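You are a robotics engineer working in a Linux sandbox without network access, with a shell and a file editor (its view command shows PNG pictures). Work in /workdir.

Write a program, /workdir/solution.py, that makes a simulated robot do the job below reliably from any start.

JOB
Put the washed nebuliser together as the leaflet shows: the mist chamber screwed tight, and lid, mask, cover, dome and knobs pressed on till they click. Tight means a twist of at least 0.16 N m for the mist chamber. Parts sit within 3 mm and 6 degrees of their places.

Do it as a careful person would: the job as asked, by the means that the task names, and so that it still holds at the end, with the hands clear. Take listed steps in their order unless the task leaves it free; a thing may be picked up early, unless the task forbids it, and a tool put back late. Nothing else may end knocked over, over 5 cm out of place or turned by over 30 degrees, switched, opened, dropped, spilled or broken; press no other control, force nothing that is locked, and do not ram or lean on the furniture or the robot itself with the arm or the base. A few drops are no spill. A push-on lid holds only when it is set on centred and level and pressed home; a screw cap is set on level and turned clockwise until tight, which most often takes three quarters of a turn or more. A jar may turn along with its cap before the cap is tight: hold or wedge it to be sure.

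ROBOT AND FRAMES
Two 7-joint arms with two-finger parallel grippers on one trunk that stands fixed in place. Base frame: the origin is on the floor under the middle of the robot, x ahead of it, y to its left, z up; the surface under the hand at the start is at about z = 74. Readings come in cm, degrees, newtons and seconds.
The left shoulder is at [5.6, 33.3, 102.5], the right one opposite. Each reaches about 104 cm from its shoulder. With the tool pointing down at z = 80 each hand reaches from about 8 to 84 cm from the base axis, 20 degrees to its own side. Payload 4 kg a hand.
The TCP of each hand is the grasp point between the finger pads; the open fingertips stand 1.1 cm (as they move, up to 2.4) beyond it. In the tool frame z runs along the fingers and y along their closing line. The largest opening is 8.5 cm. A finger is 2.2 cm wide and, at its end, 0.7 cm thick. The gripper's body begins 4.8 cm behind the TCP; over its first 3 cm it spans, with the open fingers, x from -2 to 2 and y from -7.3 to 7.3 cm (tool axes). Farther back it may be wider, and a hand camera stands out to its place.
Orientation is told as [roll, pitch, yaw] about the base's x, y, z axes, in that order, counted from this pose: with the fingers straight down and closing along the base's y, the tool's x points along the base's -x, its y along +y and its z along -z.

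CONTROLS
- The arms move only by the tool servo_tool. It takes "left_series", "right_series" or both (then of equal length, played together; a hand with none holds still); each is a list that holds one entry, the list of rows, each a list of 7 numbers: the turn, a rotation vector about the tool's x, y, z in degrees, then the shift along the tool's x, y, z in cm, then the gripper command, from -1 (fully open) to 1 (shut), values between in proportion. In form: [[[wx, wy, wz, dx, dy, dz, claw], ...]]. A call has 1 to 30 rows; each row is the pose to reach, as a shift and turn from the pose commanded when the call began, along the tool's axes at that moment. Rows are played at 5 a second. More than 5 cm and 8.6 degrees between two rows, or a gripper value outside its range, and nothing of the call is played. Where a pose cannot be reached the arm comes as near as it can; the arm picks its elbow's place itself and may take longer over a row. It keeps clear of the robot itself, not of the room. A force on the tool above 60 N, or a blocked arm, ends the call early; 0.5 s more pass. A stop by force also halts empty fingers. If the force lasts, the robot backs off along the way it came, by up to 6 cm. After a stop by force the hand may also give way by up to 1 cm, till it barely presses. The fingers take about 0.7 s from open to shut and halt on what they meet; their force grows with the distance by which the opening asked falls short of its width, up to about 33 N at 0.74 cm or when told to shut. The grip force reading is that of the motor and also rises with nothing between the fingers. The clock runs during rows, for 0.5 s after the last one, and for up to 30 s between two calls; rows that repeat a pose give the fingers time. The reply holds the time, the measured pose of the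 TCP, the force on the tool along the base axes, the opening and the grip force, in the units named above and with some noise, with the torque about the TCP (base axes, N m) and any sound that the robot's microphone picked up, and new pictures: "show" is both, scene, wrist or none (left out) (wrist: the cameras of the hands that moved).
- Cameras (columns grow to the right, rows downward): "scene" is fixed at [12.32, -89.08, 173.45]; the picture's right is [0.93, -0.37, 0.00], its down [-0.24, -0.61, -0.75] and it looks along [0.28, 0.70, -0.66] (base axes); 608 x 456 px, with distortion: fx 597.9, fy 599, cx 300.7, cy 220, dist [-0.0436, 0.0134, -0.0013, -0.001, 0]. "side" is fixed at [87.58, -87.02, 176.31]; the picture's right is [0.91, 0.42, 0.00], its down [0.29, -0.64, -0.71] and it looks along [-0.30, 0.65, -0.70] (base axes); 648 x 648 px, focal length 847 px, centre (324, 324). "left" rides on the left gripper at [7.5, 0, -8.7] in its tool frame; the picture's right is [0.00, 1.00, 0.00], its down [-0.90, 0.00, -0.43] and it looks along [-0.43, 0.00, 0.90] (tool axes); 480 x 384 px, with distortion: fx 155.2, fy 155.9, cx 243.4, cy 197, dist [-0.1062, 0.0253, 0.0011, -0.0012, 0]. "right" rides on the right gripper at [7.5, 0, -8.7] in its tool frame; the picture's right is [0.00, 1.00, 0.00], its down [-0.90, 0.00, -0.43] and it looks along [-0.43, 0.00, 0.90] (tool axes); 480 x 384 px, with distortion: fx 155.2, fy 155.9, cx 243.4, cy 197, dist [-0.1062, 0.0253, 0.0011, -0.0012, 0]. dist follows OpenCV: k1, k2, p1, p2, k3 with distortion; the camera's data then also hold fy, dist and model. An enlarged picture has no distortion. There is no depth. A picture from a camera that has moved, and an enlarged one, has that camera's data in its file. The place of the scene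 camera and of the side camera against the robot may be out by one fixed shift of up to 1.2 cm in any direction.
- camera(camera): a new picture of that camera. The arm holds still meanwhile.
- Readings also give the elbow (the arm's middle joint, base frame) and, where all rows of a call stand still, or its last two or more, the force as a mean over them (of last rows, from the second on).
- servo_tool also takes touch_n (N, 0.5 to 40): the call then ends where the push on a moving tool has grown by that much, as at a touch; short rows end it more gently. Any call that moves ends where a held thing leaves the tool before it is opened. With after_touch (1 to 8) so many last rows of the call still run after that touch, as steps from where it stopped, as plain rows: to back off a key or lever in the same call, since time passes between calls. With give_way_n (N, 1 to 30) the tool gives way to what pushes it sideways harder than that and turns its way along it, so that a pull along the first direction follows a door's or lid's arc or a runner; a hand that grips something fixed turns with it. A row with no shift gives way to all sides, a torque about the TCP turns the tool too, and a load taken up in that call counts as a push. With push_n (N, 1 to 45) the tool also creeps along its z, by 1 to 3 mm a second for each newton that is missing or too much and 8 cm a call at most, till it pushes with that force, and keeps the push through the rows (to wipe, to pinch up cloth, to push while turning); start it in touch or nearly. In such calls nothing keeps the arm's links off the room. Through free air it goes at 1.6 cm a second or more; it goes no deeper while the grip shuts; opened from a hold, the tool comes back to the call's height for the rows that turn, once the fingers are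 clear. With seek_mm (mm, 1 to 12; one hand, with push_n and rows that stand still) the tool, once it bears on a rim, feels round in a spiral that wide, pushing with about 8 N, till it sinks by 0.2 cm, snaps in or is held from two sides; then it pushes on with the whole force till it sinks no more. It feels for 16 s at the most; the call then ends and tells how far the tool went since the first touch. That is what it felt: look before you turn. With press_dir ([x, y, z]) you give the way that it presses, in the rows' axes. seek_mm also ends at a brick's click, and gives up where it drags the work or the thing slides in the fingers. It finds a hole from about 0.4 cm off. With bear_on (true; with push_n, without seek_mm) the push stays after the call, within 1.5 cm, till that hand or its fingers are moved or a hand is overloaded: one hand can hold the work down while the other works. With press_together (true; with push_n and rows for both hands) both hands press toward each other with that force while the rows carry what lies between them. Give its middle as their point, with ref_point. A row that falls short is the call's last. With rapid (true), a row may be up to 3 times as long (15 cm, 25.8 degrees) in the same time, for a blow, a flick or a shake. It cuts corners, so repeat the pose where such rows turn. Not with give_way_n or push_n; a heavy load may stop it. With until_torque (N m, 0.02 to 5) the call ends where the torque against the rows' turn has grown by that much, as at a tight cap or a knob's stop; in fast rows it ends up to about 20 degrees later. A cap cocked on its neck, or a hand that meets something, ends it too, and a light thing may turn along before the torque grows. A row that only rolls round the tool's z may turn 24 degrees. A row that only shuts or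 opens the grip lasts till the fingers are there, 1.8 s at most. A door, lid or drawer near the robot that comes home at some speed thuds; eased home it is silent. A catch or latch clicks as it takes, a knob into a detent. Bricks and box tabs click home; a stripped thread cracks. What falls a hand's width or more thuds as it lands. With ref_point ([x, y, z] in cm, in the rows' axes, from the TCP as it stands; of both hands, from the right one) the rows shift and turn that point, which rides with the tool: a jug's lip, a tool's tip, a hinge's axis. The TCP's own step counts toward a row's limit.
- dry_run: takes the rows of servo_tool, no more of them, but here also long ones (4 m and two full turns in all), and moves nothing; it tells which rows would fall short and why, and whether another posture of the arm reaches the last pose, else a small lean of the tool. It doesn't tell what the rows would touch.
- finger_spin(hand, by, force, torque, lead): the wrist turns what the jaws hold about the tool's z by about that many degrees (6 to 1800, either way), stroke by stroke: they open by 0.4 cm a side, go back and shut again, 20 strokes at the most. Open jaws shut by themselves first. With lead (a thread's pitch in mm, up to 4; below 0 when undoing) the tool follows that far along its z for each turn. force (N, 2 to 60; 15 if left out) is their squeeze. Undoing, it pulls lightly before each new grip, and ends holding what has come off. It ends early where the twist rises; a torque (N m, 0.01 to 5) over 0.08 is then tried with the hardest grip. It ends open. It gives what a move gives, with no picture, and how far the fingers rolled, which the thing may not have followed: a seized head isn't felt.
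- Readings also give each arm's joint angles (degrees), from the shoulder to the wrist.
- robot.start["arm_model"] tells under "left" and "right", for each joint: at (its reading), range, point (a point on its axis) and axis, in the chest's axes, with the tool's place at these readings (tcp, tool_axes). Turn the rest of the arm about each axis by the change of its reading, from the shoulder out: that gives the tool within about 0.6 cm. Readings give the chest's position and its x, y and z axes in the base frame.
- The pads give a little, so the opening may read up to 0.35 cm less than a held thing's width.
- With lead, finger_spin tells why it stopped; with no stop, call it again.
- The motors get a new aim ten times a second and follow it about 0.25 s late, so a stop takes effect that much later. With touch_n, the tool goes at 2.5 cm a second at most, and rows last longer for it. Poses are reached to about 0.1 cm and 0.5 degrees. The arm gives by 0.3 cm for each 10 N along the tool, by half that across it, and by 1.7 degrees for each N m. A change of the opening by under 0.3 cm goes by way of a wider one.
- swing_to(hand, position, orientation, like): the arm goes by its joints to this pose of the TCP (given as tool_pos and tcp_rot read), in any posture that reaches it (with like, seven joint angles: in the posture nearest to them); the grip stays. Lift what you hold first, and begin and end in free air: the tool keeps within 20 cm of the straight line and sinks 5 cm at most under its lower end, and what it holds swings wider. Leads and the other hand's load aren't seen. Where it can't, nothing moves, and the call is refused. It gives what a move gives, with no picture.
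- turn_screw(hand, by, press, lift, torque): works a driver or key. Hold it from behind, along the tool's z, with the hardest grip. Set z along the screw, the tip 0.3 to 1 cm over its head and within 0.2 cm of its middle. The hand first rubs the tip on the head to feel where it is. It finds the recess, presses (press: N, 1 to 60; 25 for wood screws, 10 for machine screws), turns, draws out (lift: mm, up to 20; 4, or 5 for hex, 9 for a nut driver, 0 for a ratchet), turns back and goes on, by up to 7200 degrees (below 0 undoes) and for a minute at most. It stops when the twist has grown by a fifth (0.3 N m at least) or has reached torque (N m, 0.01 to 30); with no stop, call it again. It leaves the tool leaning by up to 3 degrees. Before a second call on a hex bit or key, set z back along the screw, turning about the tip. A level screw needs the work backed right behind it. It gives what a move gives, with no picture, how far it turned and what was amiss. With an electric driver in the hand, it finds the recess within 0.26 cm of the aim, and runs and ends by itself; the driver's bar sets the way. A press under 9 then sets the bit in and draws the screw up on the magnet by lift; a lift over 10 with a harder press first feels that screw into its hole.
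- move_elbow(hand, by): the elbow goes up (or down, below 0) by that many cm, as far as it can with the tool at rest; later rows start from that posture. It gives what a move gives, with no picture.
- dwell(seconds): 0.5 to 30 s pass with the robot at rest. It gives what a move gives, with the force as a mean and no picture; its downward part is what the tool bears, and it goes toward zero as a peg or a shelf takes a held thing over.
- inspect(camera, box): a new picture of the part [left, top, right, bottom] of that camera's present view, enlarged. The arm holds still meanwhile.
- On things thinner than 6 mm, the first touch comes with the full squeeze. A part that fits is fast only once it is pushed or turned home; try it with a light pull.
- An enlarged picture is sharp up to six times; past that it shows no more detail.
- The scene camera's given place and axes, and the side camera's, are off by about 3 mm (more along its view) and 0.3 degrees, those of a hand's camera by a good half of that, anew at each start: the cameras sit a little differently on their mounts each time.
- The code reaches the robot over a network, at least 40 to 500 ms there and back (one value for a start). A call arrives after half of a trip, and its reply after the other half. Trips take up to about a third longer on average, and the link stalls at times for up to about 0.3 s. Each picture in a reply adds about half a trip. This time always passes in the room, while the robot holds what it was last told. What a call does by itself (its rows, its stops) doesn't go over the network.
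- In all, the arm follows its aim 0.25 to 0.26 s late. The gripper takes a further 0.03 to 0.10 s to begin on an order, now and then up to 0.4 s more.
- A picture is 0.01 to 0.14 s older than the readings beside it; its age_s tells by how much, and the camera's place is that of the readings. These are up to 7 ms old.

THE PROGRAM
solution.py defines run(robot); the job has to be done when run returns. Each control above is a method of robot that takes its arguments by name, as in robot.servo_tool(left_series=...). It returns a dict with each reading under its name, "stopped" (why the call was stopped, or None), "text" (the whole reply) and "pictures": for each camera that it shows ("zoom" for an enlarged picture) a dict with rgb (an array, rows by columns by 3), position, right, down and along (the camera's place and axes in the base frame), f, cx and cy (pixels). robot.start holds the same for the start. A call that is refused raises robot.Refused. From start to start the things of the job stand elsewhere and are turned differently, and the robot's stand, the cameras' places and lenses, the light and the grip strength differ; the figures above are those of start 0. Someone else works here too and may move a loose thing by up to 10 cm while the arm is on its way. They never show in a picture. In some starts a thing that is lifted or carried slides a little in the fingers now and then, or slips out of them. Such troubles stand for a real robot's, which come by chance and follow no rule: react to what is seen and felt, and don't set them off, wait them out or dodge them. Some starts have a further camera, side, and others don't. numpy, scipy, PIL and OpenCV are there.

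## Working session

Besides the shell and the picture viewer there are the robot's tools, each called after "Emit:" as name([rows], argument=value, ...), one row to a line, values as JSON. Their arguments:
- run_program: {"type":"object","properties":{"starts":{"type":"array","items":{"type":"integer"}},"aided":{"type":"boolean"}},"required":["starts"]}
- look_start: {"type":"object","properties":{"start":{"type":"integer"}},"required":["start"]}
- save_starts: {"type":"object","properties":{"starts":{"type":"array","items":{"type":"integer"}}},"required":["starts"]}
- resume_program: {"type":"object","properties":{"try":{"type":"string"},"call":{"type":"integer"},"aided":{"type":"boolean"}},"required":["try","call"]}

Start 0 reads:
time_s: 0.0
left_tool_pos: [43.07, 33.17, 106.7]
left_tcp_rot: [0.0, -0.1, 0.1]
left_wrist_force: [0.3, 0.6, 0.1]
left_moment: [0.02, -0.01, -0.03]
left_grip_width: 8.52
left_gripper_force: 0.2
left_joint angles: [-55.0, 33.1, -89.9, 91.7, 33.1, 88.5, 144.1]
left_elbow: [17.94, 51.95, 138.31]
right_tool_pos: [44.93, -9.8, 104.24]
right_tcp_rot: [0.0, 0.0, 0.0]
right_wrist_force: [0.7, -0.3, 0.4]
right_moment: [0.01, 0.0, 0.01]
right_grip_width: 8.52
right_gripper_force: 0.1
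right_joint angles: [9.4, 23.6, -32.2, 81.3, 12.6, 78.8, 138.1]
right_elbow: [22.54, -30.95, 141.42]
chest position: [0.01, -0.0, 102.49]
chest axes: [[1.0, 0.0004, 0.0], [-0.0004, 1.0, 0.0], [0.0, 0.0, 1.0]]
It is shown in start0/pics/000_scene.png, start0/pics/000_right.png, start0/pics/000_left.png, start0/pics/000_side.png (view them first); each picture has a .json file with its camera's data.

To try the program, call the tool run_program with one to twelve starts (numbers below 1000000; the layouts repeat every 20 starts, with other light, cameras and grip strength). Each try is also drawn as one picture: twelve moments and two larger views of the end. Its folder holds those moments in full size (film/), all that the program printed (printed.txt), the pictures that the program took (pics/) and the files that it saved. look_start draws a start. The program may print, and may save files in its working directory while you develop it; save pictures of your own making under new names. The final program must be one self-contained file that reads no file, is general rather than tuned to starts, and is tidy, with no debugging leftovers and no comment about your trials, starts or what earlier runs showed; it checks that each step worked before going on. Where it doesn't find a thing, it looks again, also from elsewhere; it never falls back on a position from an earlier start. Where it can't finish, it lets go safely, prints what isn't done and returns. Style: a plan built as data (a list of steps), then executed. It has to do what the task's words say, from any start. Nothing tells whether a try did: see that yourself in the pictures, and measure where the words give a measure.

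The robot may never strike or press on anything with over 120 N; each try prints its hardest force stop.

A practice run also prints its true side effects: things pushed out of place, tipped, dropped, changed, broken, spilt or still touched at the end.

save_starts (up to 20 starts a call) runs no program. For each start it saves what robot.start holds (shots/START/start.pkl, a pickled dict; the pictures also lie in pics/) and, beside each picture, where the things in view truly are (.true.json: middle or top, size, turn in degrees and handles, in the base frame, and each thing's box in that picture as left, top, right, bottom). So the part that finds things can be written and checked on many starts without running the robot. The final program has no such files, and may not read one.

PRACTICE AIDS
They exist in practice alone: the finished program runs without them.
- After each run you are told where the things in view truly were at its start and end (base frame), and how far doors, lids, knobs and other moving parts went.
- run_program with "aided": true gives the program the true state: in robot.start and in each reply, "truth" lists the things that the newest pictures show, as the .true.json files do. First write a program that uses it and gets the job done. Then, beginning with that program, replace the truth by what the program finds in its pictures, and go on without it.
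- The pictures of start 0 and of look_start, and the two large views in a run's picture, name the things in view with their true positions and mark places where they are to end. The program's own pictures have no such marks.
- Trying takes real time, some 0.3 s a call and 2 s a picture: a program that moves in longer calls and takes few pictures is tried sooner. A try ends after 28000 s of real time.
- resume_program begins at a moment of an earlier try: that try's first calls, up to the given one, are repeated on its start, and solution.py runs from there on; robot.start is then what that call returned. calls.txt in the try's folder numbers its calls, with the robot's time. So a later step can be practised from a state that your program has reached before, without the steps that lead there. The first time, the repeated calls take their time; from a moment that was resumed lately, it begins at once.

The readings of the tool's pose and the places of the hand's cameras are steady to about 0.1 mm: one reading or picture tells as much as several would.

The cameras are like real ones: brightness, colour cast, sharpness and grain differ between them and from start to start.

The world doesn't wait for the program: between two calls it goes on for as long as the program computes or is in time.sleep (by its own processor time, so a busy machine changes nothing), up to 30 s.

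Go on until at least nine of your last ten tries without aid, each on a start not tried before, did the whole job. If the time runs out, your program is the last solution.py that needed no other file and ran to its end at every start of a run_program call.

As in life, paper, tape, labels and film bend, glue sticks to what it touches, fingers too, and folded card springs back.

```bash
cd /workdir; ls -laR . | head -60; nproc; free -g; python3 -c "import sys, numpy, scipy, cv2; print(sys.version, numpy.__version__, scipy.__version__, cv2.__version__)"; for f in start0/pics/*.json; do echo $f; cat $f; echo; done
```

```text
.:
total 16
drwxr-xr-x  4 agent agent 4096 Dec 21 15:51 .
drwxr-xr-x 22 root  root  4096 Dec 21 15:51 ..
drwxr-xr-x  2 agent agent 4096 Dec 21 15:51 pics
drwxr-xr-x  3 agent agent 4096 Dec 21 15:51 start0

./pics:
total 8
drwxr-xr-x 2 agent agent 4096 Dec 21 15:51 .
drwxr-xr-x 4 agent agent 4096 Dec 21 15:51 ..

./start0:
total 12
drwxr-xr-x 3 agent agent 4096 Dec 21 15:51 .
drwxr-xr-x 4 agent agent 4096 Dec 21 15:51 ..
drwxr-xr-x 2 agent agent 4096 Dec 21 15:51 pics

./start0/pics:
total 1368
drwxr-xr-x 2 agent agent   4096 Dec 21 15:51 .
drwxr-xr-x 3 agent agent   4096 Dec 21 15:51 ..
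-rw-r--r-- 1 agent agent    268 Jan  1  1970 000_left.json
-rw-r--r-- 1 agent agent 232483 Jan  1  1970 000_left.png
-rw-r--r-- 1 agent agent    270 Jan  1  1970 000_right.json
-rw-r--r-- 1 agent agent 235575 Jan  1  1970 000_right.png
-rw-r--r-- 1 agent agent    274 Jan  1  1970 000_scene.json
-rw-r--r-- 1 agent agent 359791 Jan  1  1970 000_scene.png
-rw-r--r-- 1 agent agent    196 Jan  1  1970 000_side.json
-rw-r--r-- 1 agent agent 542075 Jan  1  1970 000_side.png
2
               total        used        free      shared  buff/cache   available
Mem:               3           0           3           0           0           3
Swap:              0           0           0
3.13.15 (main, Aug  5 2026, 12:25:43) [GCC 15.3.0] 2.3.5 1.16.1 4.12.0
start0/pics/000_left.json
{"position": [35.44, 33.11, 115.36], "right": [-0.0024, 1.0, 0.0], "down": [0.9018, 0.0022, 0.4319], "along": [0.4319, 0.001, -0.9018], "f": 155.2, "cx": 243.4, "cy": 197.0, "fy": 155.9, "dist": [-0.1062, 0.0253, 0.0011, -0.0012, 0], "model": "radial", "age_s": 0.036}
start0/pics/000_right.json
{"position": [37.37, -9.78, 113.0], "right": [-0.0013, 1.0, 0.0003], "down": [0.9024, 0.001, 0.4309], "along": [0.4309, 0.0009, -0.9024], "f": 155.2, "cx": 243.4, "cy": 197.0, "fy": 155.9, "dist": [-0.1062, 0.0253, 0.0011, -0.0012, 0], "model": "radial", "age_s": 0.037}
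start0/pics/000_scene.json
{"position": [12.32, -89.08, 173.45], "right": [0.9281, -0.3723, 0.0], "down": [-0.245, -0.6107, -0.7531], "along": [0.2804, 0.6989, -0.658], "f": 597.9, "cx": 300.7, "cy": 220.0, "fy": 599.0, "dist": [-0.0436, 0.0134, -0.0013, -0.001, 0], "model": "radial", "age_s": 0.106}
start0/pics/000_side.json
{"position": [87.58, -87.02, 176.31], "right": [0.9078, 0.4193, 0.0], "down": [0.2934, -0.6353, -0.7144], "along": [-0.2995, 0.6485, -0.6998], "f": 847.1, "cx": 324.0, "cy": 324.0, "age_s": 0.096}
```

View /workdir/start0/pics/000_scene.png

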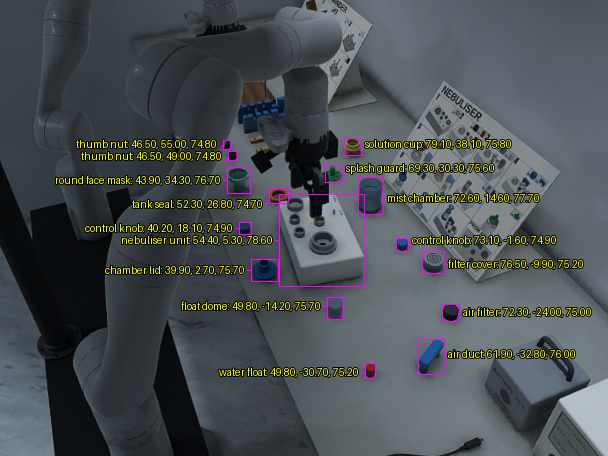

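View /workdir/start0/pics/000_side.png

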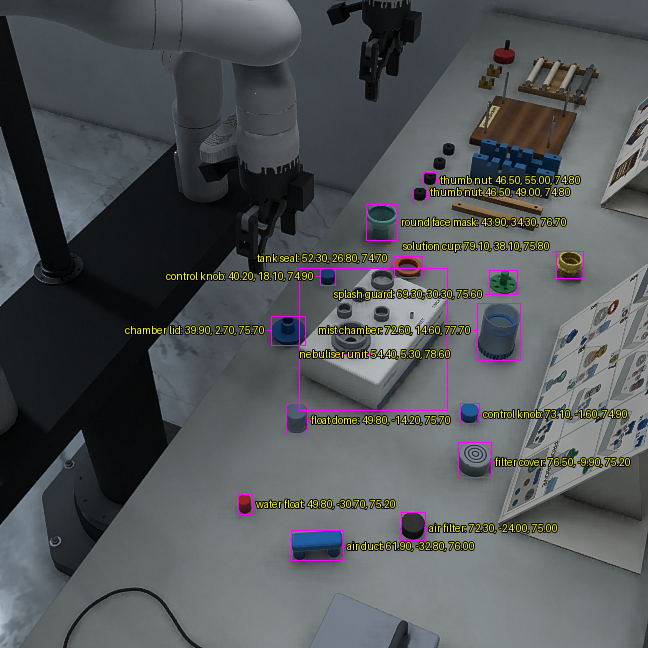

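View /workdir/start0/pics/000_right.png

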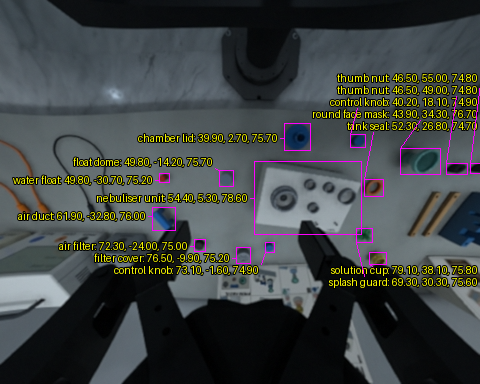

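View /workdir/start0/pics/000_left.png

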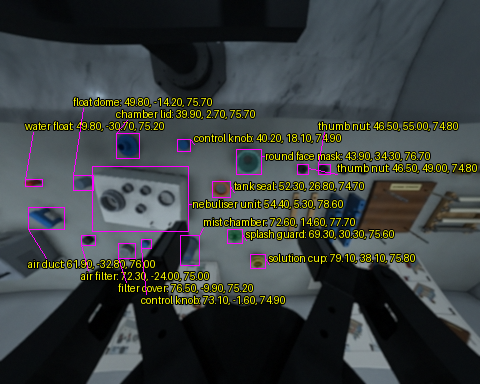

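Emit:
save_starts(starts=[0,1,2,3,4,5,6,7,8,9,10,11,12,13,14,15,16,17,18,19])

```text
shots/0: start.pkl, pics/000_scene.true.json, pics/000_right.true.json, pics/000_left.true.json, pics/000_side.true.json
shots/1: start.pkl, pics/000_scene.true.json, pics/000_right.true.json, pics/000_left.true.json, pics/000_side.true.json
shots/2: start.pkl, pics/000_scene.true.json, pics/000_right.true.json, pics/000_left.true.json, pics/000_side.true.json
shots/3: start.pkl, pics/000_scene.true.json, pics/000_right.true.json, pics/000_left.true.json, pics/000_side.true.json
shots/4: start.pkl, pics/000_scene.true.json, pics/000_right.true.json, pics/000_left.true.json, pics/000_side.true.json
shots/5: start.pkl, pics/000_scene.true.json, pics/000_right.true.json, pics/000_left.true.json, pics/000_side.true.json
shots/6: start.pkl, pics/000_scene.true.json, pics/000_right.true.json, pics/000_left.true.json, pics/000_side.true.json
shots/7: start.pkl, pics/000_scene.true.json, pics/000_right.true.json, pics/000_left.true.json, pics/000_side.true.json
shots/8: start.pkl, pics/000_scene.true.json, pics/000_right.true.json, pics/000_left.true.json, pics/000_side.true.json
shots/9: start.pkl, pics/000_scene.true.json, pics/000_right.true.json, pics/000_left.true.json, pics/000_side.true.json
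shots/10: start.pkl, pics/000_scene.true.json, pics/000_right.true.json, pics/000_left.true.json, pics/000_side.true.json
shots/11: start.pkl, pics/000_scene.true.json, pics/000_right.true.json, pics/000_left.true.json, pics/000_side.true.json
shots/12: start.pkl, pics/000_scene.true.json, pics/000_right.true.json, pics/000_left.true.json, pics/000_side.true.json
shots/13: start.pkl, pics/000_scene.true.json, pics/000_right.true.json, pics/000_left.true.json, pics/000_side.true.json
shots/14: start.pkl, pics/000_scene.true.json, pics/000_right.true.json, pics/000_left.true.json, pics/000_side.true.json
shots/15: start.pkl, pics/000_scene.true.json, pics/000_right.true.json, pics/000_left.true.json, pics/000_side.true.json
shots/16: start.pkl, pics/000_scene.true.json, pics/000_right.true.json, pics/000_left.true.json, pics/000_side.true.json
shots/17: start.pkl, pics/000_scene.true.json, pics/000_right.true.json, pics/000_left.true.json, pics/000_side.true.json
shots/18: start.pkl, pics/000_scene.true.json, pics/000_right.true.json, pics/000_left.true.json, pics/000_side.true.json
shots/19: start.pkl, pics/000_scene.true.json, pics/000_right.true.json, pics/000_left.true.json, pics/000_side.true.json
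```

```bash
cd /workdir; ls shots/0 shots/0/pics; python3 - <<'E'
import pickle, json
s=pickle.load(open('shots/0/start.pkl','rb'))
for k,v in s.items():
    if k=='pictures':
        for c,p in v.items():
            print(c,{kk:(vv if kk!='rgb' else vv.shape) for kk,vv in p.items()})
    else: print(k,repr(v))
E
cat shots/0/pics/000_side.true.json
```

```text
shots/0:
pics
start.pkl

shots/0/pics:
000_left.json
000_left.png
000_left.true.json
000_right.json
000_right.png
000_right.true.json
000_scene.json
000_scene.png
000_scene.true.json
000_side.json
000_side.png
000_side.true.json
stopped None
text 'time_s: 0.0\nleft_tool_pos: [43.07, 33.17, 106.7]\nleft_tcp_rot: [0.0, -0.1, 0.1]\nleft_wrist_force: [0.3, 0.6, 0.1]\nleft_moment: [0.02, -0.01, -0.03]\nleft_grip_width: 8.52\nleft_gripper_force: 0.2\nleft_joint angles: [-55.0, 33.1, -89.9, 91.7, 33.1, 88.5, 144.1]\nleft_elbow: [17.94, 51.95, 138.31]\nright_tool_pos: [44.93, -9.8, 104.24]\nright_tcp_rot: [0.0, 0.0, 0.0]\nright_wrist_force: [0.7, -0.3, 0.4]\nright_moment: [0.01, 0.0, 0.01]\nright_grip_width: 8.52\nright_gripper_force: 0.1\nright_joint angles: [9.4, 23.6, -32.2, 81.3, 12.6, 78.8, 138.1]\nright_elbow: [22.54, -30.95, 141.42]\nchest position: [0.01, -0.0, 102.49]\nchest axes: [[1.0, 0.0004, 0.0], [-0.0004, 1.0, 0.0], [0.0, 0.0, 1.0]]'
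time_s 0.0
left_tool_pos [43.07, 33.17, 106.7]
left_tcp_rot [0.0, -0.1, 0.1]
left_wrist_force [0.3, 0.6, 0.1]
left_moment [0.02, -0.01, -0.03]
left_grip_width 8.52
left_gripper_force 0.2
left_joint angles [-55.0, 33.1, -89.9, 91.7, 33.1, 88.5, 144.1]
left_elbow [17.94, 51.95, 138.31]
right_tool_pos [44.93, -9.8, 104.24]
right_tcp_rot [0.0, 0.0, 0.0]
right_wrist_force [0.7, -0.3, 0.4]
right_moment [0.01, 0.0, 0.01]
right_grip_width 8.52
right_gripper_force 0.1
right_joint angles [9.4, 23.6, -32.2, 81.3, 12.6, 78.8, 138.1]
right_elbow [22.54, -30.95, 141.42]
chest position [0.01, -0.0, 102.49]
chest axes [[1.0, 0.0004, 0.0], [-0.0004, 1.0, 0.0], [0.0, 0.0, 1.0]]
scene {'position': array([ 12.32, -89.08, 173.45]), 'right': array([ 0.9281, -0.3723,  0.    ]), 'down': array([-0.245 , -0.6107, -0.7531]), 'along': array([ 0.2804,  0.6989, -0.658 ]), 'f': 597.9, 'cx': 300.7, 'cy': 220.0, 'fy': 599.0, 'dist': array([-0.0436,  0.0134, -0.0013, -0.001 ,  0.    ]), 'model': 'radial', 'age_s': 0.106, 'rgb': (456, 608, 3)}
right {'position': array([ 37.37,  -9.78, 113.  ]), 'right': array([-1.3e-03,  1.0e+00,  3.0e-04]), 'down': array([0.9024, 0.001 , 0.4309]), 'along': array([ 4.309e-01,  9.000e-04, -9.024e-01]), 'f': 155.2, 'cx': 243.4, 'cy': 197.0, 'fy': 155.9, 'dist': array([-0.1062,  0.0253,  0.0011, -0.0012,  0.    ]), 'model': 'radial', 'age_s': 0.037, 'rgb': (384, 480, 3)}
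left {'position': array([ 35.44,  33.11, 115.36]), 'right': array([-0.0024,  1.    ,  0.    ]), 'down': array([0.9018, 0.0022, 0.4319]), 'along': array([ 0.4319,  0.001 , -0.9018]), 'f': 155.2, 'cx': 243.4, 'cy': 197.0, 'fy': 155.9, 'dist': array([-0.1062,  0.0253,  0.0011, -0.0012,  0.    ]), 'model': 'radial', 'age_s': 0.036, 'rgb': (384, 480, 3)}
side {'position': array([ 87.58, -87.02, 176.31]), 'right': array([0.9078, 0.4193, 0.    ]), 'down': array([ 0.2934, -0.6353, -0.7144]), 'along': array([-0.2995,  0.6485, -0.6998]), 'f': 847.1, 'cx': 324.0, 'cy': 324.0, 'age_s': 0.096, 'rgb': (648, 648, 3)}
arm_model {'left': {'at': [-55.01, 33.05, -89.92, 91.67, 33.1, 88.48, 144.1], 'range': [[-175.0, 175.0], [-126.0, 126.0], [-175.0, 175.0], [2.0, 145.0], [-175.0, 175.0], [-117.0, 117.0], [-175.0, 175.0]], 'point': [[6.0, 33.0, -12.84], [5.56, 33.31, 0.0], [11.62, 43.07, 17.63], [17.89, 52.04, 35.62], [34.48, 39.4, 35.44], [43.05, 33.19, 35.17], [43.07, 33.17, 18.43]], 'axis': [[0.0, 0.0, -1.0], [-0.8193, 0.5734, 0.0], [0.3127, 0.4468, 0.8382], [0.4795, 0.6875, -0.5454], [0.8105, -0.5852, -0.0251], [0.5854, 0.8108, 0.0006], [0.0015, -0.0003, -1.0]], 'slides': [False, False, False, False, False, False, False], 'tcp': [43.09, 33.16, 4.22], 'tool_axes': [[-1.0, -0.0013, -0.0015], [-0.0013, 1.0, -0.0003], [0.0015, -0.0003, -1.0]]}, 'right': {'at': [9.4, 23.56, -32.24, 81.26, 12.55, 78.75, 138.11], 'range': [[-175.0, 175.0], [-126.0, 126.0], [-175.0, 175.0], [2.0, 145.0], [-175.0, 175.0], [-117.0, 117.0], [-175.0, 175.0]], 'point': [[6.0, -33.0, -12.84], [6.09, -33.53, 0.0], [14.49, -32.79, 19.28], [22.39, -30.93, 38.7], [37.21, -16.79, 34.78], [44.93, -9.84, 32.71], [44.92, -9.83, 15.97]], 'axis': [[0.0, 0.0, 1.0], [-0.1633, 0.9866, 0.0], [-0.3944, -0.0653, -0.9166], [-0.6205,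 0.7547, 0.2132], [-0.7299, -0.6552, 0.1949], [-0.668, 0.7442, 0.0001], [0.0, -0.0001, 1.0]], 'slides': [False, False, False, False, False, False, False], 'tcp': [44.92, -9.82, 1.76], 'tool_axes': [[-1.0, -0.0003, 0.0], [-0.0003, 1.0, 0.0001], [0.0, 0.0001, -1.0]]}}
{"time_s": 0.0, "things": [{"name": "nebuliser unit", "centre": [54.4, 5.3, 78.6], "size": [23.0, 14.5, 9.2], "yaw": 82.0, "tilt": 0, "foot_top_z": [74.0, 83.2], "box": [299, 268, 447, 410]}, {"name": "tank seal", "centre": [52.3, 26.8, 74.7], "size": [5.0, 5.0, 1.3], "yaw": 136.0, "tilt": 0, "foot_top_z": [74.0, 75.3], "box": [394, 256, 422, 277]}, {"name": "solution cup", "centre": [79.1, 38.1, 75.8], "size": [4.7, 4.7, 3.7], "yaw": 20.0, "tilt": 0, "foot_top_z": [74.0, 77.7], "box": [556, 251, 583, 278]}, {"name": "splash guard", "centre": [69.3, 30.3, 75.6], "size": [5.0, 5.0, 3.2], "yaw": -176.0, "tilt": 0, "foot_top_z": [74.0, 77.2], "box": [489, 270, 517, 294]}, {"name": "air duct", "centre": [61.9, -32.8, 76.0], "size": [6.8, 2.2, 4.0], "yaw": 30.0, "tilt": 0, "foot_top_z": [74.0, 78.0], "box": [291, 530, 343, 560]}, {"name": "air filter", "centre": [72.3, -24.0, 75.0], "size": [3.2, 3.2, 2.0], "yaw": 134.0, "tilt": 0, "foot_top_z": [74.0, 76.0], "box": [401, 512, 425, 540]}, {"name": "water float", "centre": [49.8, -30.7, 75.2], "size": [1.8, 1.8, 2.4], "yaw": -112.0, "tilt": 0, "foot_top_z": [74.0, 76.4], "box": [238, 494, 252, 514]}, {"name": "mist chamber", "centre": [72.6, 14.6, 77.7], "size": [5.8, 5.8, 7.5], "yaw": 176.0, "tilt": 0, "foot_top_z": [74.0, 81.5], "box": [477, 303, 520, 360]}, {"name": "chamber lid", "centre": [39.9, 2.7, 75.7], "size": [5.8, 5.8, 3.4], "yaw": -113.0, "tilt": 0, "foot_top_z": [74.0, 77.4], "box": [271, 316, 305, 345]}, {"name": "round face mask", "centre": [43.9, 34.3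, 76.7], "size": [5.8, 5.8, 5.4], "yaw": 178.0, "tilt": 0, "foot_top_z": [74.0, 79.4], "box": [366, 204, 397, 240]}, {"name": "filter cover", "centre": [76.5, -9.9, 75.2], "size": [4.6, 4.6, 2.5], "yaw": 8.0, "tilt": 0, "foot_top_z": [74.0, 76.5], "box": [458, 442, 491, 477]}, {"name": "float dome", "centre": [49.8, -14.2, 75.7], "size": [3.2, 3.2, 3.4], "yaw": -172.0, "tilt": 0, "foot_top_z": [74.0, 77.4], "box": [286, 403, 307, 433]}, {"name": "control knob", "centre": [40.2, 18.1, 74.9], "size": [2.7, 2.7, 1.8], "yaw": 173.0, "tilt": 0, "foot_top_z": [74.0, 75.8], "box": [320, 268, 335, 285]}, {"name": "control knob", "centre": [73.1, -1.6, 74.9], "size": [2.7, 2.7, 1.8], "yaw": 45.0, "tilt": 0, "foot_top_z": [74.0, 75.8], "box": [460, 403, 479, 423]}, {"name": "thumb nut", "centre": [46.5, 49.0, 74.8], "size": [2.5, 2.5, 1.6], "yaw": 90.0, "tilt": 0, "foot_top_z": [74.0, 75.6], "box": [413, 187, 426, 201]}, {"name": "thumb nut", "centre": [46.5, 55.0, 74.8], "size": [2.5, 2.5, 1.6], "yaw": 90.0, "tilt": 0, "foot_top_z": [74.0, 75.6], "box": [423, 172, 436, 185]}]}
```

```bash
cd /workdir; python3 - <<'E'
import pickle, json, glob, numpy as np
from PIL import Image
for i in range(20):
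    s=pickle.load(open(f'shots/{i}/start.pkl','rb'))
    th={}
    for f in glob.glob(f'shots/{i}/pics/*.true.json'):
        for t in json.load(open(f))['things']:
            th[(t['name'],tuple(t['centre']))]=t
    print('---',i,[k for k in s if k in('scene','side','left','right')], s['left_tool_pos'],s['right_tool_pos'],s['chest position'], s['right']['f'], s['left']['f'],s['scene']['f'])
    for k in sorted(th):
        t=th[k]; print('   ',t['name'],t['centre'],t['size'],t['yaw'],t['tilt'],t['foot_top_z'])
E
```

```text
Traceback (most recent call last):
  File "<stdin>", line 9, in <module>
KeyError: 'right'
```

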